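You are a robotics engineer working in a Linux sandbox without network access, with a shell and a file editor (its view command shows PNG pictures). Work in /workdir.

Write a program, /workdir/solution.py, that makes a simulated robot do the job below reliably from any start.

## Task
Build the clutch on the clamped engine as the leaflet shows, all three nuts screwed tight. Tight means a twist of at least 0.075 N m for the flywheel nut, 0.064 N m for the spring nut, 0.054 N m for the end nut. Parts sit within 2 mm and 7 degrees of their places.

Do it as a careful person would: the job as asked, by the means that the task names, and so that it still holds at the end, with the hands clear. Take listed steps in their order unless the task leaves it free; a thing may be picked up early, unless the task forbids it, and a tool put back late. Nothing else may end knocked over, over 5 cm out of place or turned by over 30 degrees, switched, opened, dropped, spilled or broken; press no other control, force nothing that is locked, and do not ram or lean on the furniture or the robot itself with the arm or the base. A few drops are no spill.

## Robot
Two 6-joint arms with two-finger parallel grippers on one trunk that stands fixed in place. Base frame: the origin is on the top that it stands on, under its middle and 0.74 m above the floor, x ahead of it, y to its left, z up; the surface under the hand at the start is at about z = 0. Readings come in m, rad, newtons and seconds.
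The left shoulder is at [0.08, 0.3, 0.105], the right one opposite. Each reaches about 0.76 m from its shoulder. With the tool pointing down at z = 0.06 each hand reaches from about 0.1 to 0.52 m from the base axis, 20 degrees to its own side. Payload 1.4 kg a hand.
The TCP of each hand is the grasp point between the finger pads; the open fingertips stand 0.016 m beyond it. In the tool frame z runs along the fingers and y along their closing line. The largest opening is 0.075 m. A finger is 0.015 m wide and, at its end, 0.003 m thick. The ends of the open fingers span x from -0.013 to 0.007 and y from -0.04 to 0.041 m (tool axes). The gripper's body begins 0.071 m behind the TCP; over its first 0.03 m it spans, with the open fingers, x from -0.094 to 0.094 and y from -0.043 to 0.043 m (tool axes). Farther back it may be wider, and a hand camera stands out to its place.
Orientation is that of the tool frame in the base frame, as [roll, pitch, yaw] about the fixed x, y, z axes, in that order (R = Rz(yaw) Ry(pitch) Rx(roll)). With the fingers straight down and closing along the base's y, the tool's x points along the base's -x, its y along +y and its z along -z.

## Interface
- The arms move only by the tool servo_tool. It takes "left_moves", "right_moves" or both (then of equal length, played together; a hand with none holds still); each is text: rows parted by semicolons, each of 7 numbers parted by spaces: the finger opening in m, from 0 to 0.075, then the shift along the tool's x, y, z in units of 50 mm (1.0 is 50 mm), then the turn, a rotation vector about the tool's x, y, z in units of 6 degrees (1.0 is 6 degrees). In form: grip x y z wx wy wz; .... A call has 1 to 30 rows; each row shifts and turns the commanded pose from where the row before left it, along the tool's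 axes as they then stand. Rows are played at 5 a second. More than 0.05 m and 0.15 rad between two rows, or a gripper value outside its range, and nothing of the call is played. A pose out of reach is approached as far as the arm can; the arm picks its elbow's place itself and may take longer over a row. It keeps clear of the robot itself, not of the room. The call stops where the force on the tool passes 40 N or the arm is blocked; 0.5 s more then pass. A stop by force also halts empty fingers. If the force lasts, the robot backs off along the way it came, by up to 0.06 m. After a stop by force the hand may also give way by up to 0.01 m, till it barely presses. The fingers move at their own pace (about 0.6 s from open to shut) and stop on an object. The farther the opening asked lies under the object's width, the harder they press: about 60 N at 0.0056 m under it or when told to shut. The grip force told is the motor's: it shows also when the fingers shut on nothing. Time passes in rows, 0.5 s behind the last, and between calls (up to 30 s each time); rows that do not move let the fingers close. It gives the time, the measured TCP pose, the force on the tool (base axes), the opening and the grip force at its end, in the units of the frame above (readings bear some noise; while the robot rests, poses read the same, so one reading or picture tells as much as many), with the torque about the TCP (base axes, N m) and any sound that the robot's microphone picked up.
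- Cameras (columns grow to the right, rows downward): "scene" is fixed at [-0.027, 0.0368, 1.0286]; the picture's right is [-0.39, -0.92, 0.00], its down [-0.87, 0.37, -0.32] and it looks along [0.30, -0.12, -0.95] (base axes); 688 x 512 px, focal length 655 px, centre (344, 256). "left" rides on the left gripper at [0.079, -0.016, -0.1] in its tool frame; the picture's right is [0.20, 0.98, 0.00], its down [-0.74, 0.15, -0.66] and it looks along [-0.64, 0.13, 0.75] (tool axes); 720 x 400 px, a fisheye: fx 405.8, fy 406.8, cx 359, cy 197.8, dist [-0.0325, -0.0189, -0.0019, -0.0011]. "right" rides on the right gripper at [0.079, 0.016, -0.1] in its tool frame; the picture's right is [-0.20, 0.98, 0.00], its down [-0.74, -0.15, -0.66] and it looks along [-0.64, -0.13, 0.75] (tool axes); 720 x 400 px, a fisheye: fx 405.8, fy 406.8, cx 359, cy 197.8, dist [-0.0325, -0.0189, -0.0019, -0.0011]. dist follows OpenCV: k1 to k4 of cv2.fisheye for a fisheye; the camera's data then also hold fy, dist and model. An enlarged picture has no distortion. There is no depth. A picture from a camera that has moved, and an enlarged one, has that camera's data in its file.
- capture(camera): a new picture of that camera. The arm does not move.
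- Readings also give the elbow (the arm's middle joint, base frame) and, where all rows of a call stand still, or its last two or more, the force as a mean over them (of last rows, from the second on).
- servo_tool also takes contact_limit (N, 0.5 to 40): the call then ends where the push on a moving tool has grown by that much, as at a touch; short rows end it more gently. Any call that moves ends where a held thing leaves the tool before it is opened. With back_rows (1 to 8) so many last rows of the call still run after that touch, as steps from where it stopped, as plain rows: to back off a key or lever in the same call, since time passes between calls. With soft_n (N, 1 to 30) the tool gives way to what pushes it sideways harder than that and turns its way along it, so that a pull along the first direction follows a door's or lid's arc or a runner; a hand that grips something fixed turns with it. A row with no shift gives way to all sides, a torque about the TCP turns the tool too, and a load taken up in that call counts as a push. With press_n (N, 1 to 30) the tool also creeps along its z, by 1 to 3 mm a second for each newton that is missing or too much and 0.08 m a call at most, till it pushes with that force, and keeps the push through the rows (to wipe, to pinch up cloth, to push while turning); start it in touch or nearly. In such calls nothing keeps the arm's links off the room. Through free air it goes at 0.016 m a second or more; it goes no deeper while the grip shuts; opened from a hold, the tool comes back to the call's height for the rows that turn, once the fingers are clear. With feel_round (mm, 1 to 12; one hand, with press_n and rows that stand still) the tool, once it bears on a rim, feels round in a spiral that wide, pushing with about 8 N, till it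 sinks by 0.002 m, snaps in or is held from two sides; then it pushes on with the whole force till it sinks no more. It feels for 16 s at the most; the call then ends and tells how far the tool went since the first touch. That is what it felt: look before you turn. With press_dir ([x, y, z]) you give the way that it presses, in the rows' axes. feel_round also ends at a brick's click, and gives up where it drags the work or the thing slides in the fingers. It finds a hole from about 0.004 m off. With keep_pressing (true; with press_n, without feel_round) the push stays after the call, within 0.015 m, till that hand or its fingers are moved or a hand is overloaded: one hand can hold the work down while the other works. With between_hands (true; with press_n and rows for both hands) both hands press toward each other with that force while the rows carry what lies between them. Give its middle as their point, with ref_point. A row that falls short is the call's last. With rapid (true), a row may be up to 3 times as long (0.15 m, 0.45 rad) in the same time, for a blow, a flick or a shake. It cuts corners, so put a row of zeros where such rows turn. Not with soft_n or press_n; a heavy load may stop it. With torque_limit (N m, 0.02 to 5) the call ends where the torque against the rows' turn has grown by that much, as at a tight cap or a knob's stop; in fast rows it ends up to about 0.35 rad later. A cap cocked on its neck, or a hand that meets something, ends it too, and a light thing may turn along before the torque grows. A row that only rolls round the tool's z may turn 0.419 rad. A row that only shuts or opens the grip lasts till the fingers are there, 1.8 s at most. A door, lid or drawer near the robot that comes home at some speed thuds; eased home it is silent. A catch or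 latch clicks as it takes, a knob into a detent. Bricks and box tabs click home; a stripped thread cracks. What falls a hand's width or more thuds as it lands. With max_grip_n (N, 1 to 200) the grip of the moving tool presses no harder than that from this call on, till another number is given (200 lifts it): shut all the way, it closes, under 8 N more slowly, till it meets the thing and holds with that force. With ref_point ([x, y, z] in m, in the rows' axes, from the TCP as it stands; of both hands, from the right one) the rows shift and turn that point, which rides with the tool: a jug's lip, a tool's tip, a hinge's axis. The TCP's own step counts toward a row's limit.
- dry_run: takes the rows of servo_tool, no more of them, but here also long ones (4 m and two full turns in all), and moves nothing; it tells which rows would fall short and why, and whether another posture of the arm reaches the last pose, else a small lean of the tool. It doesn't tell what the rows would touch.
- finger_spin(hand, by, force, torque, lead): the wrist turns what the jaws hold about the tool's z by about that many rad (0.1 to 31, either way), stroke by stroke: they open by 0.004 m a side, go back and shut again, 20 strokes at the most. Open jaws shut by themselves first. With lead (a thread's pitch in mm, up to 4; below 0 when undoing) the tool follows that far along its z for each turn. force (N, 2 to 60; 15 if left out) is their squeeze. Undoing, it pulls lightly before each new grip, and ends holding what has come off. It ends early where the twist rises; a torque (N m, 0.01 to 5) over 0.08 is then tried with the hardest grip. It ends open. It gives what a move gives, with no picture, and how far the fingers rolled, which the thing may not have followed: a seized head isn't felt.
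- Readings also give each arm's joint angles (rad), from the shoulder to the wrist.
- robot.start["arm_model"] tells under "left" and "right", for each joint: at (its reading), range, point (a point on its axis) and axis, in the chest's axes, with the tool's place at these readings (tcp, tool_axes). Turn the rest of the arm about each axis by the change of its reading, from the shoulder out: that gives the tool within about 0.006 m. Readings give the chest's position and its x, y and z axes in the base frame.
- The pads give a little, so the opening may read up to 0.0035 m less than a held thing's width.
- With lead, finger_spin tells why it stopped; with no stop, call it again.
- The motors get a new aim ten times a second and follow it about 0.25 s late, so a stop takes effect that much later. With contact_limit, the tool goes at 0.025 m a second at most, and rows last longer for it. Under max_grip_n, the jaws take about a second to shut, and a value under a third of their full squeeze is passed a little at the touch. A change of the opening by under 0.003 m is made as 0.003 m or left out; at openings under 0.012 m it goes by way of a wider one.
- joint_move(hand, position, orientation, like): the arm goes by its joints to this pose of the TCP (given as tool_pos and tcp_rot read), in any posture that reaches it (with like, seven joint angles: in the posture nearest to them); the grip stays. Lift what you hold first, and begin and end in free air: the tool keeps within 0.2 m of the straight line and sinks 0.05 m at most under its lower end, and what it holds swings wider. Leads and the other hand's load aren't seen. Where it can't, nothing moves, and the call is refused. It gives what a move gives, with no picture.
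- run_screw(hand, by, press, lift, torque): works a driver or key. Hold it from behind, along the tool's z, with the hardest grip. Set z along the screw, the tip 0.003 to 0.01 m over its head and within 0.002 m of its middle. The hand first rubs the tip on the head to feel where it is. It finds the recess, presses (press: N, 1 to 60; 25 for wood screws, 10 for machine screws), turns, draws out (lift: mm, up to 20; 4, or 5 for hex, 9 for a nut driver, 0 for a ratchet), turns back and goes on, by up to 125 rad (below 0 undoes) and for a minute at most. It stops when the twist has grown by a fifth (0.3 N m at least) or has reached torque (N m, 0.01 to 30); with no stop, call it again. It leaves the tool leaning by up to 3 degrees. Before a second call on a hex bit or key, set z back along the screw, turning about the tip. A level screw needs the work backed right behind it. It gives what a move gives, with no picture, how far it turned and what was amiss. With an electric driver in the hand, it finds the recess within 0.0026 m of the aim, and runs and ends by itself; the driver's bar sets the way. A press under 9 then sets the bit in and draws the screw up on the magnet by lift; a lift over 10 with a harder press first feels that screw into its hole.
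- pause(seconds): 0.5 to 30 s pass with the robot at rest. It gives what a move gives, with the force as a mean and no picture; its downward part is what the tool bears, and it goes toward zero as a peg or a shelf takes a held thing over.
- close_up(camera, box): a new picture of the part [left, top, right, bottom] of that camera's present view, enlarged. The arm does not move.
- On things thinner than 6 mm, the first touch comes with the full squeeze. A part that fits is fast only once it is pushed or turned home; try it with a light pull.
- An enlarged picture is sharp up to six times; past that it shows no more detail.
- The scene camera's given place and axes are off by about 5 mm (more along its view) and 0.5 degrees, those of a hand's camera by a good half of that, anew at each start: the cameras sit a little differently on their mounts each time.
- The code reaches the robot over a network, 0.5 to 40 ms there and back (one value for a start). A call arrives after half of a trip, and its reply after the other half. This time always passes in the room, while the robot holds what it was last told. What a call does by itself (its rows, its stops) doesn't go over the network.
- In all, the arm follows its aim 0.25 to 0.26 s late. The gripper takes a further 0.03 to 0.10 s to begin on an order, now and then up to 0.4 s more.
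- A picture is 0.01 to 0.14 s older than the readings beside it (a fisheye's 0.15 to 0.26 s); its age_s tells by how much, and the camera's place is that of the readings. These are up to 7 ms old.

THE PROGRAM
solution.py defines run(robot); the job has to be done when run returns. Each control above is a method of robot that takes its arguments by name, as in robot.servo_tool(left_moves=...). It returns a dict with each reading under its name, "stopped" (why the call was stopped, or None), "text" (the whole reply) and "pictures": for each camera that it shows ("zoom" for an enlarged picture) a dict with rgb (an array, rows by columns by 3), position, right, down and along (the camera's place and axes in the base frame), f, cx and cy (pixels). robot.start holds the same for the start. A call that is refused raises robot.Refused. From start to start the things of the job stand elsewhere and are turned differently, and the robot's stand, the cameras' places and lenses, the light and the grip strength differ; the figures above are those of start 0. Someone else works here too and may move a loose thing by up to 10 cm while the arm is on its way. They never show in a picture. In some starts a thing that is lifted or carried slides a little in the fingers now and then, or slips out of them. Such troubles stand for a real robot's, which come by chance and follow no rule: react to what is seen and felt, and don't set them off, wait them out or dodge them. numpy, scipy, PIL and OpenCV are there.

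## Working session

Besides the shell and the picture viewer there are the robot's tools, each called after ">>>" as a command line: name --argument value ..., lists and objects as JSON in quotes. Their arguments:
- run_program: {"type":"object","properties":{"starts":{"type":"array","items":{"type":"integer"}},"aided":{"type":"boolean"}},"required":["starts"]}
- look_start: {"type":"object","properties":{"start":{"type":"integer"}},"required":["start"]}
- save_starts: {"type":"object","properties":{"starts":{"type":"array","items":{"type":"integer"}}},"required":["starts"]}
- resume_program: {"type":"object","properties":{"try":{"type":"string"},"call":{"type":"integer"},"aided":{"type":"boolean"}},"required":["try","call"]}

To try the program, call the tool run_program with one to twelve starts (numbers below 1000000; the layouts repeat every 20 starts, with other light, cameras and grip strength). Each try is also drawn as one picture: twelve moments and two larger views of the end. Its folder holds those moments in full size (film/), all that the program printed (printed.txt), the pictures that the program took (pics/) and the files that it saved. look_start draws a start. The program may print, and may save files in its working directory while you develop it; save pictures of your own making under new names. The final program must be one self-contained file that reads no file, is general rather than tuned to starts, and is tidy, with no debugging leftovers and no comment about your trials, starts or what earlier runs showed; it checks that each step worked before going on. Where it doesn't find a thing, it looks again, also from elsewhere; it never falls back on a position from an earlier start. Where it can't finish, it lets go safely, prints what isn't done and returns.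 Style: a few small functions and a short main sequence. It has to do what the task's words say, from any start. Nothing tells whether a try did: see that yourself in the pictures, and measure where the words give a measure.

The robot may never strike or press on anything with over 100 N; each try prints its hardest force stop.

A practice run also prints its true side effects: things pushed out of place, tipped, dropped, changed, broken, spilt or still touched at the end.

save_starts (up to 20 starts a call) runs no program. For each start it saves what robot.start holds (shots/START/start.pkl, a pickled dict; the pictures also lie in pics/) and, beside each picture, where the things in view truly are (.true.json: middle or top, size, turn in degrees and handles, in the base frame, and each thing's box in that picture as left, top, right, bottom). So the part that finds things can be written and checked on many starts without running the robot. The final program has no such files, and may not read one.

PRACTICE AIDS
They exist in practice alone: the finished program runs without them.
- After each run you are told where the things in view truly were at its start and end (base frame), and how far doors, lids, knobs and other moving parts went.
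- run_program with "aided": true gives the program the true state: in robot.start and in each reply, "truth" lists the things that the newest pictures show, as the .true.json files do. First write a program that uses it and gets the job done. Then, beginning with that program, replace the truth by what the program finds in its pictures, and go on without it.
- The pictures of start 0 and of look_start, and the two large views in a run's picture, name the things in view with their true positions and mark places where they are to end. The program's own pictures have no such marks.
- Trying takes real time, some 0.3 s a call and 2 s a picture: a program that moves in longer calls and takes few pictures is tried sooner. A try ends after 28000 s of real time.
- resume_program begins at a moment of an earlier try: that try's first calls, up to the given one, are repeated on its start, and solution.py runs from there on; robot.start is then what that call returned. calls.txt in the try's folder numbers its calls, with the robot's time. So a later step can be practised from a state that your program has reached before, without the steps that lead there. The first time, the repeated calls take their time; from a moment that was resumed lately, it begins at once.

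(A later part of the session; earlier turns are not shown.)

```bash
cd /workdir; cat src/job.py
```

```text
# ---------------------------------------------------------------- planning grips

Grip = namedtuple('Grip', 'cost hand opening way')
OVER_TIP = (TIP + 7) * MM
LEANS = -35 * DEG, 47 * DEG
SPAN, FRICTION = 1.7, 0.29


def hand_at(point, yaw, lean, deep=0.0):
    """A hand pose with the fingertips `deep` beyond a point."""
    return leaning_hand(point, yaw, lean) @ pose([-2 * MM * np.clip(lean / 0.3, -1, 1), 0, deep - FINGERTIP])


def rest_height(part):
    """Where a part's foot comes to rest when it is put on the shaft."""
    return part.seat + THREAD * (part in TIGHT)


def strain(arm, poses, obstacles, opening, slack, gap):
    """A cost for going through hand poses, infinite if one leaves less slack in the joints or less gap than given."""
    postures = [arm.posture(poses[0])]
    while len(postures) < len(poses) and arm.chain.slack(postures[-1]) >= slack:
        postures.append(arm.posture(poses[len(postures)], postures[-1]))
    least = min(arm.chain.slack(q) for q in postures)
    if least < slack:
        return np.inf
    room = arm.gaps(postures, obstacles, opening).min()
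    cramped = np.interp(room - gap, [0, 1.5 * MM, 4.5 * MM], [2.3, 0.3, 0], left=np.inf)
    return cramped + 0.2 * abs(postures[0][5]) + 4 * max(0.25 - least, 0)


def best_seat(bench, part, hand, slack):
    """The cost and the part's yaw of the best way down the shaft for a hand pose in the part's frame."""
    yaws = np.arange(0, 2 * np.pi - 0.01, part.period if part in KEYS else 15 * DEG)
    yaws += heading(bench.built[KEYS[part]]) if part in KEYS else bench.outward(np.zeros(3)) - heading(hand @ pose(R=DOWN))
    obstacles = bench.obstacles(part)
    return min((strain(bench.arm, [upright(EZ * z, yaw) @ hand for z in (OVER_TIP, rest_height(part) + 3 * MM)],
                       obstacles, part.girth + 12 * MM, slack, -2 * MM), yaw) for yaw in yaws)


def ways_to_grip(part, T):
    """Yield a cost, a hand pose in the part's frame and the width there, for a part at pose T."""
    if T[2, 2] > 0.7:
        for lean in np.array([0, 10, 20, 30, 40, -15, -30]) * DEG:
            for yaw in np.arange(0, 360, 15) * DEG:
                for higher in (0, 2 * MM) if part.height > 6 * MM else (0,):
                    yield 2 * abs(lean) + 150 * higher, hand_at(EZ * (part.tips + higher), yaw, lean), part.girth
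    else:
        along = np.arctan2(T[1, 2], T[0, 2])
        for lean in np.array([0, 10, -10, 20, -20, 28, -28, -33, 36, 40, 44]) * DEG:
            for yaw in (along, along + np.pi):
                yield 3 + abs(lean), inverse(T) @ hand_at(part.middle(T), yaw + np.pi / 2, lean, 2 * MM), part.height
                for share in (0.56, 0.75, 0.35):
                    for aside in np.array([0, 12, -12, 22, -22, 30, -30]) * DEG:
                        hand = hand_at(apply(T, EZ * share * part.height), yaw, lean, (2.5 - 2 * abs(aside)) * MM)
                        yield abs(lean) + 4 * abs(aside) + 6 * abs(share - 0.56), upright(0, aside) @ inverse(T) @ hand, 2 * part.radius


def approach(bench, part, T, hand, width, obstacles):
    """The best way to bring the open fingers round a part, as a grip; its cost is infinite if there is none."""
    arm, H, best = bench.arm, T @ hand, Grip(np.inf, hand, 0, EZ)
    on_peg = T[2, 3] > 13 * MM and T[2, 2] > 0.99
    ways = [EZ * max(0.035, 0.055 - T[2, 3]), EZ * 0.025] + [-0.04 * H[:3, 2]] * (not on_peg)
    for rank, way in enumerate([EZ * (OVER_TIP - T[2, 3])] if T[2, 3] > NOSE * MM else ways):
        sight = np.linspace(part.middle(T), (pose(way) @ H @ arm.mount)[:3, 3], 20)[2:]
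        hidden = 3 * (clearance(ENGINE_BODY, sight, 0) < 4 * MM)
        for spare in np.array([16, 10, 6]) * MM:
            cost = strain(arm, [pose(way * s) @ H for s in (0, 0.3, 0.65, 1)], obstacles, width + spare, 0.06, 0)
            if cost < np.inf:
                best = min(best, Grip(cost + hidden + 0.3 * rank + 60 * (16 * MM - spare), hand, width + spare, way), key=lambda g: g.cost)
            if best.cost < 0.6:
                return best
    return best


def best_grip(bench, part, T, after):
    """The cheapest grip on a part at pose T, or None; `after` gives the cost of going on from a hand pose on it."""
    obstacles, best = bench.obstacles(part), Grip(np.inf, None, 0, EZ)
    for cost, hand, width in sorted(ways_to_grip(part, T), key=lambda way: way[0]):
        if cost < best.cost and bench.arm.chain.slack(bench.arm.posture(T @ hand)) > 0.06 and (cost := cost + after(hand)) < best.cost:
            grip = approach(bench, part, T, hand, width, obstacles)
            best = min(best, grip._replace(cost=cost + grip.cost), key=lambda g: g.cost)
    return best if best.cost < np.inf else None


def direct_grip(bench, part, T):
    """A grip with which a part can go straight on the shaft, or None."""
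    known = {}

    def after(hand):
        key = tuple(np.round(hand[2] if part not in KEYS else hand.ravel(), 4))
        if key not in known:
            known[key] = best_seat(bench, part, hand, 0.1)[0]
        return known[key]

    return best_grip(bench, part, T, after) if T[2, 2] > 0.7 else None


def upright_lean(hand):
    """The lean with which a hand with this pose on a part holds the part upright."""
    return np.pi / 2 if abs(hand[2, 1]) > 0.5 else np.arctan2(-hand[2, 0], -hand[2, 2])


def tilt_left(hand):
    """How far a part stays tilted when a hand with this pose on it leans as far as it can."""
    return abs(upright_lean(hand) - np.clip(upright_lean(hand), *LEANS))


def standing_grip(bench, part, T):
    """A grip with which a part can be stood on the mat, or None."""
    return best_grip(bench, part, T, lambda hand: 8 * tilt_left(hand) if tilt_left(hand) < 20 * DEG else np.inf)


def free_spots(bench):
    """Points of the mat with room round them, the handiest first."""
    points = GROUND[::7, ::7][bench.bare[::7, ::7] & bench.in_work_area(GROUND[::7, ::7])]
    room = clearance([thing for thing in bench.obstacles() if thing[2][0] < 1], points[:, None] + 4 * MM * EZ, 0)
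    radius = np.linalg.norm((points - apply(bench.arm.base, bench.arm.chain.points[0]))[:, :2], axis=1)
    spots = []
    for i in np.argsort(0.15 * np.abs(radius - 0.3) - np.minimum(room, 0.07)):
        if room[i] > 0.03 and all(np.linalg.norm(points[i] - spot) > 0.04 for spot in spots):
            spots.append(points[i])
    return spots[:8]


def best_lay(bench, part):
    """A pose on the mat for the part in hand from which the job can go on, standing if the grip allows."""
    arm, hand = bench.arm, inverse(bench.arm.held)
    stands = tilt_left(hand) < 24 * DEG
    lean = np.clip(upright_lean(hand) if stands else wrap(upright_lean(hand) - np.pi / 2, np.pi), *LEANS)
    lay = part.resting((leaning_hand(0, 0, lean) @ arm.held)[:3, :3])
    lay[2, 3] += max(0, -apply(lay @ hand, [[7 * MM, 0, FINGERTIP], [-6 * MM, 0, FINGERTIP]])[:, 2].min())
    obstacles, best = bench.obstacles(), (np.inf, None)
    for spot in free_spots(bench):
        for T in (upright(spot, yaw) @ lay for yaw in np.arange(0, 360, 15) * DEG):
            cost = strain(arm, [pose(EZ * z) @ T @ hand for z in (0, 0.03)], obstacles, arm.width + 16 * MM, 0.08, 0)
            if cost < best[0]:
                grip = direct_grip(bench, part, upright(spot, heading(T))) if stands else standing_grip(bench, part, T)
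                best = min(best, (cost + (grip.cost if grip else 20), T), key=lambda found: found[0])
        if best[0] < 5:
            break
    if best[1] is None:
        raise Trouble(f'there is no room to set the {part.name} down')
    return best[1]


# ---------------------------------------------------------------- taking and setting down

def travel(bench, T):
    bench.arm.correction = np.eye(4)
    bench.arm.travel(T, bench.obstacles() + [slab(30)])


def plan_grip(bench, part):
    T = bench.loose[part]
    grip = direct_grip(bench, part, T) or standing_grip(bench, part, T) or best_grip(bench, part, T, lambda hand: 0)
    if grip is None:
        bench.misses[part].append(part.middle(bench.loose.pop(part)))
        raise Trouble(f'there is no way to grip the {part.name}')
    note(part.name, 'grip', round(grip.cost, 2), 'lean', round(angle_between((T @ grip.hand)[:3, 2], -EZ) / DEG), 'open', grip.opening, grip.way)  #dbg
    return grip


def look_in_hand(arm):
    """Measure how the part sits between the fingers."""
    part, guess = arm.part, arm.pose @ arm.held
    view = arm.look(apply(guess, [[0, 0, 0], EZ * part.height]), part.radius + 7 * MM)
    doubt = np.r_[[1.5 * MM] * 3, 0.04, 0.04, 0.1]
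    T, quality = match(view, part, [guess], 3 * MM, (), doubt)
    if quality < 0.72:
        tips = [arm.pose @ pose(EZ * 0.012, turn(EY * tip * DEG)) @ pose(-EZ * 0.012) @ arm.held for tip in range(-40, 41, 10)]
        T, quality = max((T, quality), match(view, part, tips, 8 * MM, (), 3 * doubt), key=lambda fit: fit[1])
    note('  held', round(quality, 2), untwist(inverse(guess) @ T) / U6, 'y', round(part.middle(inverse(arm.pose) @ T)[1] / MM, 2), arm.width, versus(part, T)); keep(view, 'held', name=part.name, fit=T, quality=quality, hand=arm.pose)  #dbg
    if quality < 0.55:
        raise Trouble(f'the {part.name} is not seen in the fingers')
    if part is SPRING:  # the fingers hide its sides, so the picture does not tell its distance
        ray = unit(part.middle(T) - view.pose[:3, 3])
        T = pose(ray * (ray @ (part.middle(guess) - part.middle(T)))) @ T
    held, middle = inverse(arm.pose) @ T, part.middle(inverse(arm.pose) @ T)
    square = turn_onto(held[:3, 2], held[:3, 2] * [1, 0, 1]) if abs(held[1, 2]) < 0.15 else np.eye(3)
    arm.held = pose(middle, square) @ pose(-middle) @ held


def close_on(arm, part, T):
    """Shut the fingers on a part at pose T."""
    arm.grip(0, max_grip_n=15 if part is SPRING else 25)
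    arm.grip(0)
    arm.part, arm.held = part, inverse(arm.pose) @ T


def pick(bench, part):
    """Take a loose part, after looking at it from close by."""
    arm, grip = bench.arm, None
    for _ in range(4):
        planned, grip = bench.loose[part], plan_grip(bench, part)
        arm.grip(grip.opening)
        travel(bench, pose(grip.way) @ planned @ grip.hand)
        if np.hypot(*planned[:2, 3]) < 0.09:
            bench.fix()
        T = inspect(bench, part, 9 * MM)
        change = untwist(inverse(planned) @ T)
        if np.linalg.norm(change[:3]) < 7 * MM and np.linalg.norm(change[3:5]) < 6 * DEG and abs(change[5]) < 8 * DEG:
            break
    hand = inverse(T) @ pose(part.middle(T) - part.middle(planned)) @ planned @ grip.hand if T[2, 2] < 0.7 else grip.hand
    near = pose(unit(grip.way) * max(8 * MM, min(part.height - part.tips, 12 * MM))) @ T @ hand
    arm.glide(pose(grip.way) @ T @ hand)
    if arm.glide(near, step=6 * MM, contact_limit=12):
        raise Trouble(f'something is in the way to the {part.name}')
    arm.nudge(near)
    U = inspect(bench, part, 3 * MM)
    H = pose(part.middle(U) - part.middle(T)) @ T @ hand
    arm.glide(H, step=4 * MM)
    arm.settle(H, 0.8 * MM)
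    note('  at', untwist(inverse(H) @ arm.pose) / U6, arm.force)  #dbg
    close_on(arm, part, bench.loose.pop(part))
    arm.glide(pose(grip.way) @ arm.pose, step=6 * MM)
    look_in_hand(arm)


def open_up(arm, spare):
    arm.part, arm.command = None, arm.reading
    arm.grip(arm.width + spare)


def set_down(bench):
    """Set the part in hand on a free spot of the mat."""
    arm, part = bench.arm, bench.arm.part
    T = best_lay(bench, part)
    note('lay', part.middle(T) / MM, 'tilt', round(angle_between(T[:3, 2], EZ) / DEG))  #dbg
    H = T @ inverse(arm.held)
    travel(bench, pose(EZ * 0.03) @ H)
    arm.glide(pose(EZ * 4 * MM) @ H, step=6 * MM, contact_limit=10)
    arm.nudge(pose(EZ * 3 * MM) @ H)
    arm.glide(pose(-EZ * 4 * MM) @ H, step=2 * MM, rest=2)
    note('  down', untwist(inverse(T) @ arm.pose @ arm.held) / U6, arm.force)  #dbg
    open_up(arm, 16 * MM)
    arm.glide(pose(EZ * 0.03) @ arm.pose, step=6 * MM)
    bench.loose[part] = upright([*T[:2, 3], 0], heading(T)) if T[2, 2] > 0.7 else T
    inspect(bench, part, 12 * MM)


# ---------------------------------------------------------------- building on the shaft

def line_up(bench, S, tolerance):
    """Bring the part in hand to pose S on the shaft's axis, by pictures of it and of the engine."""
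    arm = bench.arm
    arm.glide(S @ inverse(arm.held), step=4 * MM)
    arm.nudge(S @ inverse(arm.held))
    look_in_hand(arm)
    for k in range(4):
        bench.fix([(arm.part.outline, arm.pose @ arm.held)], learn=k == 0)
        off = untwist(inverse(S) @ arm.pose @ arm.held)
        note('  off', off / U6, versus(arm.part, arm.pose @ arm.held))  #dbg
        if np.hypot(*off[:2]) < tolerance and np.abs(off[3:]).max() < 1.5 * DEG:
            return
        arm.settle(S @ inverse(arm.held), 0.5 * MM, 2)


def press_down(arm, S, z):
    """Lower the part in hand along the axis of S to the height z, wiggling it if it catches; returns whether it got there."""
    def aim(height, side=(0, 0), yaw=0.0):
        return upright([*S[:2, 3] + side, height], heading(S) + yaw) @ inverse(arm.held)

    def height():
        return (arm.pose @ arm.held)[2, 3]

    for size in (0, 0.5, 1.0):
        if size:
            poses = [aim(height() - 5 * MM, 3.5 * MM * size * np.sin(a / 6) * np.array([np.cos(a), np.sin(a)]), 0.16 * size * np.sin(0.67 * a))
                     for a in np.arange(24) * np.pi / 4]
            arm.play([arm.chain.forward(arm.posture(T, arm.q)) for T in poses])
        arm.glide(aim(z - 2 * MM), step=3 * MM, contact_limit=10)
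        note('  pressed', size, round(z / MM, 1), round(height() / MM, 1), arm.force, versus(arm.part, arm.pose @ arm.held))  #dbg
        if height() < z + 2.5 * MM:
            return True
    return False


def pass_edge(bench, yaw, edge, end, tolerance):
    """Take the part in hand past an edge on the shaft and on to the height `end`; returns whether it passed."""
    arm = bench.arm
    fingertips = apply(inverse(arm.held), [[7 * MM, 0, FINGERTIP], [-6 * MM, 0, FINGERTIP]])[:, 2].min()
    end = max(end, (NOSE * MM if arm.part is COLLET else PLATE.seat * (arm.part is not FLYWHEEL)) - fingertips)
    for side in np.array([0, 1, -1, 2, -2]) * MM:
        S = upright(side * unit(arm.pose[:3, 0] * [1, 1, 0]) + EZ * (edge + 3.5 * MM), yaw)
        line_up(bench, S, tolerance)
        if press_down(arm, S, max(edge - 6 * MM, end)):
            if end < edge - 6 * MM:
                press_down(arm, upright(0, yaw), end)
            return True
    return False


def put_on_shaft(bench, yaw):
    """Thread the part in hand on the shaft, take it down to its place and let go."""
    arm, part = bench.arm, bench.arm.part
    travel(bench, upright(EZ * OVER_TIP, yaw) @ inverse(arm.held))
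    try:
        if part.meets:
            pass_edge(bench, yaw, TIP * MM, part.meets + 3.5 * MM, 1.5 * MM)
            pass_edge(bench, yaw, part.meets, part.seat, 0.5 * MM)
        elif not pass_edge(bench, yaw, TIP * MM, rest_height(part), 0.6 * MM):
            raise Trouble(f'the {part.name} does not go on the shaft')
        open_up(arm, 12 * MM)
    finally:
        if arm.part is None:
            bench.built[part] = upright(EZ * rest_height(part), yaw)


def measure_on_shaft(bench, part):
    """Find how high a part sits on the shaft, and how it is turned; returns whether it is seen there."""
    arm, T, covers = bench.arm, bench.built[part], bench.covers(part)[1:]
    bench.fix(learn=True)
    for top in (T[2, 3] + 10 * MM, TIP * MM + 3 * MM):
        view = arm.look([EZ * part.seat, EZ * (top + part.height)], part.radius + 4 * MM)
        guesses = [upright(EZ * z, heading(T)) for z in np.arange(part.seat, top, 2.5 * MM)]
        U, quality = match(view, part, guesses, 2 * MM, covers, np.r_[0.7 * MM, 0.7 * MM, 2 * MM, 0.02, 0.02, 0.1])
        eye, ray = view.pose[:3, 3], part.middle(U) - view.pose[:3, 3]
        middle = eye - ray * (eye[:2] @ ray[:2]) / (ray[:2] @ ray[:2])
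        note('  on shaft', part.name, round(quality, 2), round(colour_of(bench, view, part, U), 2), untwist(U) / U6, 'z', round((middle[2] - part.height / 2) / MM, 1), versus(part, upright(EZ * (middle[2] - part.height / 2), heading(U)))); keep(view, 'seat', name=part.name, fit=U, quality=quality)  #dbg
        if quality > 0.5 and np.hypot(*middle[:2]) < 2.5 * MM:
            bench.built[part] = upright(EZ * (middle[2] - part.height / 2), heading(U))
            return True
    return False


def sweep(arm, start, end, **options):
    """Turn the hand round the shaft; start and end give the fingertips' height, the yaw and the lean."""
    q, path = arm.q, []
    for z, yaw, lean in np.linspace(start, end, int(np.abs(np.subtract(end, start)) @ [15, 8, 8]) + 2)[1:]:
        q = arm.posture(hand_at(EZ * z, yaw, lean), q)
        path.append(arm.chain.forward(q))
    return arm.play(path, **options)


def round_shaft(bench):
    """The fingertips' height, the yaw and the lean of the hand at the shaft."""
    H, out = bench.arm.pose, bench.outward(np.zeros(3))
    return apply(H, EZ * FINGERTIP)[2], out + wrap(heading(H @ pose(R=DOWN)) - out), np.arcsin(-H[2, 0])


def stroke(bench, part, z, force, limit):
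    """Grip a nut at the height z and turn it clockwise; returns whether the twist grew to the limit."""
    arm, out, lean = bench.arm, bench.outward(np.zeros(3)), 0.1 * (part is END_NUT)
    start = z + part.tips + 1 * MM, out + SPAN, lean
    sweep(arm, round_shaft(bench), start)
    arm.nudge(hand_at(EZ * start[0], *start[1:]))
    arm.grip(0, max_grip_n=force)
    arm.grip(0)
    width, squeeze = arm.width, arm.reply['right_finger_force']  #dbg
    stop = sweep(arm, start, (start[0] - PITCH * SPAN / np.pi, out - SPAN, lean), torque_limit=limit)
    note('  stroke', round(force), round(limit, 3), stop and stop[11:17], width, squeeze, 'yaw', round((round_shaft(bench)[1] - out) / DEG), 'tz', arm.reply['right_torque'][2], truth_of(part), said(arm.reply)[:80] if not stop else '')  #dbg
    open_up(arm, 14 * MM)
    return 'torque' in (stop or '')


def tighten(bench, part):
    """Screw a nut down, stroke by stroke, until the twist has twice grown well over what is asked."""
    arm, z, limit = bench.arm, bench.built[part][2, 3], 1.5 * TIGHT[part]
    stops, idle = 0, 0
    for _ in range(22):
        force = 1.5 * limit / (FRICTION * part.girth) * min(1.15 ** idle, 1.6)
        stops = stops + 1 if stroke(bench, part, z, force, limit) else 0
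        z = max(z - PITCH * SPAN / np.pi, part.seat)
        idle += z == part.seat and not stops
        if stops == 2:
            break
    if TEST: TEST(bench, part, z, force, limit)  #dbg
    sweep(arm, round_shaft(bench), (z + part.tips + 1 * MM, bench.outward(np.zeros(3)), 0.1))
    if not measure_on_shaft(bench, part) or bench.built[part][2, 3] > part.seat + 1.8 * MM or stops < 2:
        raise Trouble(f'the {part.name} is not tight yet')


def leave_shaft(bench):
    """Open the fingers wide and rise over the shaft's tip."""
    arm = bench.arm
    arm.grip(0.055)
    z, yaw, lean = round_shaft(bench)
    H = pose(EZ * max(OVER_TIP + 3 * MM - z, 0)) @ arm.pose
    if arm.chain.slack(arm.posture(H, arm.q)) > 0:
        arm.glide(H, step=10 * MM)
    else:
        sweep(arm, (z, yaw, lean), (OVER_TIP + 3 * MM, bench.outward(np.zeros(3)), 0.3))


def secure(bench, part):
    """See that a part has come to its place on the shaft, and screw it tight if it is a nut."""
    bench.arm.grip(part.girth + 20 * MM)
    if not measure_on_shaft(bench, part):
        del bench.built[part]
        raise Trouble(f'the {part.name} is not on the shaft')
    if bench.built[part][2, 3] > rest_height(part) + 2.5 * MM:
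        bench.loose[part] = bench.built.pop(part)
        raise Trouble(f'the {part.name} has not come down to its place')
    if part in TIGHT:
        bench.arm.correction = np.eye(4)
        tighten(bench, part)
    if part is FLYWHEEL_NUT:
        measure_on_shaft(bench, FLYWHEEL)


def back_off(bench):
    """If the hand is round the shaft, take it, and what it holds, up over the tip."""
    arm = bench.arm
    arm.command, tips = arm.reading, apply(arm.pose, EZ * FINGERTIP)
    if np.hypot(*tips[:2]) < 20 * MM and arm.part:
        arm.glide(pose(EZ * max(OVER_TIP - (arm.pose @ arm.held)[2, 3], 0)) @ arm.pose, step=6 * MM)
    elif np.hypot(*tips[:2]) < 20 * MM:
        leave_shaft(bench)


def advance(bench, part):
    """Take the next step with a part; returns whether it is done."""
    arm = bench.arm
    if arm.part:
        set_down(bench)
    if part not in bench.built:
        if part not in bench.loose:
            locate(bench, part)
        pick(bench, part)
        cost, yaw = best_seat(bench, part, inverse(arm.held), 0.03)
        if cost == np.inf or tilt_left(inverse(arm.held)):
            return False
        put_on_shaft(bench, yaw)
    secure(bench, part)
    return True


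def install(bench, part):
    """Get one part to its place, starting over from wherever a mishap leaves it."""
    for _ in range(12):
        try:
            back_off(bench)
            if advance(bench, part):
                return
        except Trouble as trouble:
            note('TROUBLE', trouble, truth_of(part))  #dbg
            print(f'Trying again: {trouble}.')
    raise Trouble(f'the {part.name} could not be fitted')
```

```bash
cd /workdir; cat src/geo.py src/kin.py src/arm.py
```

```text
from collections import namedtuple
from functools import cached_property, lru_cache
from itertools import combinations

import cv2
import numpy as np
from scipy.spatial.transform import Rotation

MM = 1e-3
DEG = np.pi / 180
EX, EY, EZ = np.eye(3)


# ---------------------------------------------------------------- rigid motions

def turn(vector):
    return cv2.Rodrigues(np.asarray(vector, float))[0]


def turn_vector(R):
    return Rotation.from_matrix(R).as_rotvec()


def pose(position=(0, 0, 0), R=None):
    T = np.eye(4)
    T[:3, 3] = position
    if R is not None:
        T[:3, :3] = R
    return T


def inverse(T):
    return pose(-T[:3, :3].T @ T[:3, 3], T[:3, :3].T)


def apply(T, points):
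    return np.asarray(points, float) @ T[:3, :3].T + T[:3, 3]


def twist(v):
    """The small motion with shift v[:3] and rotation vector v[3:]."""
    return pose(v[:3], turn(v[3:]))


def untwist(T):
    return np.r_[T[:3, 3], turn_vector(T[:3, :3])]


def cross(a, b):
    return a[..., [1, 2, 0]] * b[..., [2, 0, 1]] - a[..., [2, 0, 1]] * b[..., [1, 2, 0]]


def unit(v):
    v = np.asarray(v, float)
    return v / np.maximum(np.linalg.norm(v, axis=-1, keepdims=True), 1e-12)


def orthonormal(M):
    U, _, V = np.linalg.svd(np.asarray(M, float))
    return U @ V


def turn_onto(a, b):
    """The shortest rotation that takes direction a to direction b."""
    axis = np.cross(a, b)
    return turn(unit(axis) * np.arctan2(np.linalg.norm(axis), np.dot(a, b)))


def wrap(angle, period=2 * np.pi):
    return (angle + period / 2) % period - period / 2


def heading(T):
    return np.arctan2(T[1, 0], T[0, 0])


def angle_between(a, b):
    return np.arctan2(np.linalg.norm(np.cross(a, b)), np.dot(a, b))


def upright(position, yaw=0.0):
    return pose(position, turn(EZ * yaw))


def turn_level(T, point):
    """The motion about an upright axis that moves the point sideways as T does."""
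    R = turn(EZ * heading(T))
    return pose((apply(T, point) - R @ point) * [1, 1, 0], R)


# ---------------------------------------------------------------- the arm's geometry

JOINTS = [0, 1, 3, 4, 5, 6]
DOWN = np.diag([-1.0, 1.0, -1.0])
FINGERTIP = 16 * MM
FINGER_BACK = ([-70, -46, -40, -34, 9, 16], [-94, -94, -65, -55, -13, -6])
FINGER_THICKNESS = ([-70, -55, -13, 16], [23, 23, 7, 3])


class Chain:
    """The six joints of one arm."""

    def __init__(self, model, chest):
        self.rest = np.array(model['at'])[JOINTS]
        self.limits = np.array(model['range'])[JOINTS]
        self.points = np.array(model['point'])[JOINTS] + chest
        self.axes = unit(np.array(model['axis'])[JOINTS])
        self.tool = pose(np.add(model['tcp'], chest), orthonormal(np.array(model['tool_axes']).T))
        self.cross = np.array([np.cross(np.eye(3), axis) for axis in self.axes])

    def links(self, q):
        """How each link has moved from the rest posture."""
        angle = (np.asarray(q) - self.rest)[..., None, None]
        R = np.eye(3) + np.sin(angle) * self.cross + (1 - np.cos(angle)) * (self.cross @ self.cross)
        T = np.zeros(R.shape[:-2] + (4, 4))
        T[..., :3, :3] = R
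        T[..., :3, 3] = self.points - (R @ self.points[..., None])[..., 0]
        T[..., 3, 3] = 1
        for i in range(1, 6):
            T[..., i, :, :] = T[..., i - 1, :, :] @ T[..., i, :, :]
        return T

    def forward(self, q):
        return self.links(q)[..., 5, :, :] @ self.tool

    def joints(self, q):
        """Places and directions of the joint axes, and the tool's pose."""
        L = self.links(q)
        places = (L[..., :3, :3] @ self.points[..., None])[..., 0] + L[..., :3, 3]
        return places, (L[..., :3, :3] @ self.axes[..., None])[..., 0], L[..., 5, :, :] @ self.tool

    def solve(self, T, seed=None):
        """Joint angles for a tool pose, which may lie outside the limits; None if out of reach."""
        if seed is None:
            out = T[:3, 3] - 0.15 * T[:3, 2] - self.points[0]
            base, side = np.arctan2(out[1], out[0]), self.axes[0, 2]
            roll = side * wrap(base - np.arctan2(-T[1, 0] + T[0, 1] * -1, T[1, 1] - T[0, 0]))
            seed = np.r_[side * base, self.rest[1:5], np.clip(roll, -2.5, 2.5)]
        q = np.array(seed, float)
        for _ in range(30):
            places, axes, at = self.joints(q)
            error = np.r_[T[:3, 3] - at[:3, 3], 0.2 * cv2.Rodrigues(T[:3, :3] @ at[:3, :3].T)[0][:, 0]]
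            if np.linalg.norm(error) < 1e-5:
                return q
            J = np.r_[cross(axes, at[:3, 3] - places).T, 0.2 * axes.T]
            step = np.linalg.solve(J.T @ J + 1e-5 * np.eye(6), J.T @ error)
            q += step * min(1, 0.5 / np.abs(step).max())
        return None

    def slack(self, q):
        """How far a posture is from the nearest joint limit or from a stretched elbow."""
        if q is None:
            return -1.0
        return min((q - self.limits[:, 0]).min(), (self.limits[:, 1] - q).min(), q[2] - 0.35)

    def loads(self, q):
        """Gravity's torque on each joint, from rough link masses."""
        places, axes, T = self.joints(q)
        centres = [(places[1] + places[2]) / 2, (places[2] + places[3]) / 2, places[4], apply(T, [-0.044, 0, -0.1])]
        torque = np.zeros(6)
        for centre, mass, link in zip(centres, (1.5, 1.0, 0.7, 1.0), (1, 2, 3, 5)):
            torque[:link + 1] += (cross(centre - places, -9.81 * mass * EZ) * axes).sum(1)[:link + 1]
        return torque

    def balls(self, q, hand):
        """Centres and radii of balls that cover the arm and the given balls of its hand."""
        places, axes, T = self.joints(np.atleast_2d(q))
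        elbow, wrist = places[:, 2], places[:, 3]
        arm = [elbow, elbow + 0.035 * unit(elbow - wrist), (elbow + wrist) / 2, wrist, places[:, 4] - 0.025 * axes[:, 4] * self.axes[0, 2]]
        centres = np.einsum('nij,kj->nki', T[:, :3, :3], hand[:, :3]) + T[:, None, :3, 3]
        return np.concatenate([np.stack(arm, 1), centres], 1), np.r_[0.06, 0.055, 0.04, 0.04, 0.045, hand[:, 3]]


@lru_cache(maxsize=32)
def hand_balls(opening):
    """Rows of x, y, z and radius, in the tool's frame, that cover the fingers, gripper and camera."""
    balls = [(86, 17, -109, 19), (50, 10, -114, 10), (15, 5, -119, 10), (-44, 0, -105, 32), (-44, 0, -140, 32),
             (-44, 0, -175, 32), (-83, 0, -100, 18)]
    balls += [(x, y, -74, 14) for x in (-82, -56, -30, -4) for y in (-32, -11, 11, 32)]
    for z in (14.5, 11, 7, 2, -4, -11, -19, -28, -38, -50, -62):
        back, radius = np.interp(z, *FINGER_BACK), np.interp(z, *FINGER_THICKNESS) / 2
        for x in np.linspace(back + radius, 7 - radius, int((7 - back) / (2 * radius + 1.5)) + 1):
            balls += [(x, side * (opening / MM / 2 + radius), z, radius) for side in (-1, 1)]
    return np.array(balls) * MM


def block(T, low, high):
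    """An obstacle: the box from low to high, in millimetres, in frame T."""
    low, high = np.array(low) * MM, np.array(high) * MM
    return 'block', inverse(T @ pose((low + high) / 2)), (high - low) / 2


def column(T, radius, z0, z1):
    """An obstacle: a cylinder about the z axis of frame T, in millimetres."""
    return 'column', inverse(T @ pose(EZ * (z0 + z1) / 2 * MM)), np.array([radius, (z1 - z0) / 2]) * MM


def clearance(obstacles, centres, radii):
    """The smallest gap between the balls (last axis but one of centres) and the obstacles."""
    gap = np.full(centres.shape[:-1], np.inf)
    for kind, into, half in obstacles:
        local = np.abs(apply(into, centres))
        if kind == 'column':
            local = np.stack([np.hypot(local[..., 0], local[..., 1]), local[..., 2]], -1)
        beyond = local - half
        gap = np.minimum(gap, np.linalg.norm(np.maximum(beyond, 0), axis=-1) + np.minimum(beyond.max(-1), 0))
    return (gap - radii).min(-1)


def leaning_hand(position, yaw, lean=0.0):
    """A hand pose with the camera looking along yaw and the fingers leaning that way from straight down."""
    return pose(position, turn(EZ * yaw) @ turn(-EY * lean) @ DOWN)


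# ---------------------------------------------------------------- moving and looking

class Trouble(Exception):
    """A step did not work."""


class Arm:
    """An arm whose poses are given in the room: it learns how its readings differ from the truth."""

    # joint offsets, joint give per N m, shift and turn of the foot, shift and turn of the tool
    USUAL = np.r_[np.zeros(6), 7e-4, 5e-4, 8e-3, 8e-3, 0, 0, 2 * MM, -0.35 * DEG, -0.6 * DEG, np.zeros(7)]
    SPREAD = np.r_[np.array([0.7, 0.7, 1, 3, 1.5, 2.5]) * DEG, 7e-4, 1e-3, 3e-3, 6e-3, 30 * MM, 30 * MM, 4 * MM,
                   0.35 * DEG, 0.35 * DEG, 4 * DEG, [1.5 * MM] * 3, [0.3 * DEG] * 3]

    def __init__(self, robot, side):
        self.robot, self.side = robot, side
        self.chain = Chain(robot.start['arm_model'][side], np.array(robot.start['chest position']))
        self.errors, self.covariance = self.USUAL.copy(), np.diag(self.SPREAD ** 2)
        self.stand, self.correction = np.eye(4), np.eye(4)
        self.take(robot.start)
        self.mount = inverse(self.reading) @ View(robot.start['pictures'][side]).pose
        self.lens = View(robot.start['pictures'][side])
        self.command, self.opening = self.reading, 0.075
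        self.part, self.held = None, np.eye(4)

    def take(self, reply):
        angles = Rotation.from_euler('xyz', reply[self.side + '_tcp_rot'])
        self.reading = pose(reply[self.side + '_tool_pos'], angles.as_matrix())
        joints = np.array(reply[self.side + '_joint angles'])[JOINTS]
        solved = self.chain.solve(self.reading, joints)
        self.q = joints if solved is None else solved
        self.width = reply[self.side + '_grip_width']
        self.force = np.array(reply.get(self.side + '_mean force', reply[self.side + '_wrist_force']))
        self.reply = reply
        return reply

    def _parts(self, q, errors):
        give = np.r_[0, errors[6:10], 0] * self.chain.loads(q)
        return self.stand @ twist(errors[10:16]), errors[:6] + give, twist(errors[16:])

    def modelled(self, q, errors=None):
        foot, bend, tool = self._parts(q, self.errors if errors is None else errors)
        return foot @ self.chain.forward(q + bend) @ tool

    @property
    def base(self):
        """The robot's base frame in the room."""
        foot = self._parts(self.q, self.errors)[0]
        return pose(self.modelled(self.chain.rest)[:3, 3] - apply(foot, self.chain.tool[:3, 3])) @ foot

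    @property
    def pose(self):
        return self.correction @ self.modelled(self.q)

    def posture(self, T, seed=None):
        """The joint readings at which the hand truly has pose T, or None."""
        foot, _, tool = self._parts(self.q, self.errors)
        q = self.chain.solve(inverse(self.correction @ foot) @ T @ inverse(tool), seed)
        return None if q is None else q - self._parts(q, self.errors)[1]

    def _slopes(self):
        back = inverse(self.modelled(self.q))
        return np.array([untwist(back @ self.modelled(self.q, self.errors + s)) / s.sum() for s in np.diag(self.SPREAD * 1e-3)]).T

    def learn(self, seen):
        """Update the error model with a hand pose that was measured against the engine."""
        J, noise = self._slopes(), np.diag(np.r_[[0.8 * MM] * 3, [0.25 * DEG] * 3] ** 2)
        gain = self.covariance @ J.T @ np.linalg.inv(J @ self.covariance @ J.T + noise)
        self.errors = self.errors + gain @ untwist(inverse(self.modelled(self.q)) @ seen)
        self.covariance = self.covariance - gain @ J @ self.covariance

    def doubt(self):
        """Standard errors of the hand's pose, in its own axes."""
        J = self._slopes()
        return np.sqrt(np.diag(J @ self.covariance @ J.T) + np.r_[[1.2 * MM] * 3, [0.35 * DEG] * 3] ** 2)

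    def play(self, commands, **options):
        """Send commanded poses as rows; returns why the arm stopped, or None."""
        for first in range(0, len(commands), 30):
            rows = []
            for T in commands[first:first + 30]:
                step = untwist(inverse(self.command) @ T) / np.r_[[0.05] * 3, [6 * DEG] * 3]
                rows.append(f'{self.opening:.4f} ' + ' '.join(f'{x:.6f}' for x in step))
                self.command = T
            reply = self.take(self.robot.servo_tool(**{self.side + '_moves': '; '.join(rows)}, **options))
            if self.part and self.width < 3 * MM:
                lost, self.part, self.command = self.part, None, self.reading
                raise Trouble(f'the {lost.name} is no longer in the fingers')
            if reply['stopped'] or 'out of reach' in reply['text']:
                note('  STOP', reply['stopped'], said(reply))  #dbg
                self.command = self.reading
                return reply['stopped'] or ('out of reach' if 'out of reach' in reply['text'] else None)
        return None

    def nudge(self, T):
        """Move the hand a little, to pose T, with a fading wiggle that frees the joints of their friction."""
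        goal = self.posture(T, self.q)
        if self.chain.slack(goal) < -0.02:
            raise Trouble('a pose is out of reach')
        wiggle = np.array([1, 1, -1, 1.5, 1.5, 1.5]) * 0.005
        self.play([self.chain.forward(goal + wiggle * (-0.7) ** k) for k in range(4)] + [self.chain.forward(goal)])
        self.command = self.reading

    def shift(self, command, step=15 * MM, swing=0.1, rest=0, **options):
        """Move the commanded pose along a straight line."""
        change = untwist(inverse(self.command) @ command)
        n = int(max(np.linalg.norm(change[:3]) / step, np.linalg.norm(change[3:]) / swing)) + 1
        return self.play([self.command @ twist(change * (i + 1) / n) for i in range(n)] + [command] * rest, **options)

    def glide(self, T, **options):
        """Move the hand along a straight line to pose T in the room."""
        q = self.posture(T, self.q)
        if self.chain.slack(q) < -0.02:
            raise Trouble('a pose is out of reach')
        return self.shift(self.chain.forward(q), **options)

    def settle(self, T, tolerance=0.6 * MM, tries=4):
        """Nudge the hand until it rests at pose T."""
        for _ in range(tries):
            self.nudge(T)
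            error = self.pose[:3, 3] - T[:3, 3]
            if np.linalg.norm(error * [1, 1, 0.6]) < tolerance:
                break

    def grip(self, opening, **options):
        self.opening = float(np.clip(opening, 0, 0.075))
        self.play([self.command] * 3, **options)

    def gaps(self, postures, obstacles, opening=None):
        """The arm's clearance from the obstacles and from itself in each posture; as it is, or empty at an opening."""
        postures = np.atleast_2d(postures)
        foot, bend, _ = self._parts(postures[len(postures) // 2], self.errors)
        hand = hand_balls(max(self.opening, self.width) if opening is None else opening)
        if self.part and opening is None:
            hand = np.r_[hand, self.part.balls(self.held)]
        centres, radii = self.chain.balls(postures + bend, hand)
        places = self.chain.joints(postures + bend)[0]
        own = places[:, 1, None] + (places[:, 2] - places[:, 1])[:, None] * np.linspace(0, 0.8, 8)[:, None]
        own = np.concatenate([own, places[:, :1], places[:, :1] - 0.03 * EZ], 1)
        apart = np.linalg.norm(centres[:, 5:, None] - own[:, None], axis=-1).min(2) - radii[5:] - 0.042
        return np.minimum(clearance(obstacles, apply(self.correction @ foot, centres), radii), apart.min(1))

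    def route(self, goal, obstacles, margin):
        """Postures that lead clear of everything from here to the goal, or None."""
        start = self.q
        low, high = self.chain.limits.T + [[0.04, 0.04, 0.35, 0.04, 0.04, 0.04], [-0.04] * 6]
        ends = self.chain.forward(np.array([start, goal]))[:, :3, 3]
        end_gaps = self.gaps([start, goal], obstacles) - 1 * MM

        def clear(*stops):
            path = np.concatenate([np.linspace(a, b, int(np.abs(b - a).sum() / 0.04) + 2) for a, b in zip(stops, stops[1:])])
            away = np.linalg.norm(self.chain.forward(path)[:, None, :3, 3] - ends, axis=-1)
            need = np.minimum(margin, (end_gaps + 0.15 * np.maximum(away - 0.03, 0)).min(1))
            return all(np.all(self.gaps(path[k::4], obstacles) >= need[k::4]) for k in (0, 2, 1, 3) if k < len(path))

        def raised(q, height):
            top = self.chain.solve(pose(EZ * min(height, 0.03)) @ self.chain.forward(q), q)
            top = q if self.chain.slack(top) < 0.02 else top
            return [top, np.clip(top + np.array([0, -1, -3, 1.5, 0, 0]) * max(height - 0.03, 0), low, high)]

        def shortened(stops):
            for i in range(len(stops)):
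                for j in range(len(stops) - 1, i + 1, -1):
                    if clear(stops[i], stops[j]):
                        del stops[i + 1:j]
                        break
            return stops

        if clear(start, goal):
            return [start, goal]
        trees = [[[q]] for q in (start, goal)]
        chance = np.random.default_rng(0)
        for trial in range(600):
            mine, other = trees[trial % 2], trees[1 - trial % 2]
            if trial < 8:
                branch = mine[0] + raised(mine[0][0], (0.03, 0.07, 0.12, 0.17)[trial // 2])
            else:
                aim = np.clip(chance.normal(start + chance.random() * (goal - start) + [0, -0.2, -0.4, 0, 0, 0], 0.5), low, high)
                near = min(mine, key=lambda way: np.abs(way[-1] - aim).sum())
                branch = near + [near[-1] + (aim - near[-1]) * chance.choice([0.15, 0.4, 1])]
            if not clear(*branch[0 if trial < 8 else -2:]):
                continue
            mine.append(branch)
            for way in sorted(other, key=lambda way: np.abs(way[-1] - branch[-1]).sum())[:3]:
                if clear(branch[-1], way[-1]):
                    return shortened((branch + way[::-1])[::-1 if trial % 2 else 1])
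        return None

    def travel(self, T, obstacles, margin=15 * MM):
        """Take the hand to pose T round the obstacles."""
        for _ in range(3):
            goal = self.posture(T)
            stops = self.route(goal, obstacles, margin) if self.chain.slack(goal) >= 0 else None
            if stops is None:
                raise Trouble('there is no free way to a pose')
            stops[0] = self.chain.solve(self.command, self.q)
            path = [q for a, b in zip(stops, stops[1:]) if np.abs(b - a).max() > 1e-4
                    for q in np.linspace(a, b, int(np.abs(b - a) @ [1.5, 1.3, 1.3, 1, 1, 0.9] / 0.125) + 2)[1:]]
            if self.play(list(self.chain.forward(np.array(path + [goal])))) is None:
                self.command = self.command @ twist(0.3 * untwist(inverse(self.command) @ self.reading))
                return
        raise Trouble('the arm was stopped on its way')

    def picture(self, box=None):
        """A picture by the hand's camera, or an enlarged part of it."""
        if box is None:
            view = View(self.robot.capture(camera=self.side)['pictures'][self.side])
        else:
            view = View(self.robot.close_up(camera=self.side, box=[int(x) for x in box])['pictures']['zoom'])
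        view.pose = self.pose @ self.mount
        view.covers = [(Fingers(self.width), self.pose)]
        return view

    def look(self, points, margin):
        """An enlarged picture of the points and a margin round them."""
        self.lens.pose = self.pose @ self.mount
        points = np.atleast_2d(points)
        pixels = self.lens.project(points)
        half = np.clip(np.ptp(pixels, axis=0).max() / 2 + margin * self.lens.scale(points.mean(0)), 60, self.lens.size[1] / 2)
        middle = np.clip((pixels.min(0) + pixels.max(0)) / 2, half, self.lens.size - half)
        return self.picture(np.r_[middle - half, middle + half])

    def find_mount(self):
        """Measure where the camera sits on the hand by the outlines of the open fingers."""
        view = self.look(apply(self.pose, [[0, 0.045, 0.02], [0, -0.045, 0.02], [0, 0.05, -0.04], [0, -0.05, -0.04]]), 0.01)
        view.pose, view.covers = self.mount, []
        doubt = np.r_[2.5 * MM, 2.5 * MM, 4 * MM, [0.25 * DEG] * 3]
        U, _ = fit_pose(view, finger_shape(self.width), np.eye(4), doubt, 7 * MM, pivot=self.mount)
        U, quality = fit_pose(view, finger_shape(self.width), U, doubt, pivot=inverse(U) @ self.mount)
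        note('mount', quality, untwist(inverse(self.mount) @ U @ self.mount) / U6)  #dbg
        if quality > 0.7:
            self.mount = inverse(U) @ self.mount
        return quality > 0.7
```

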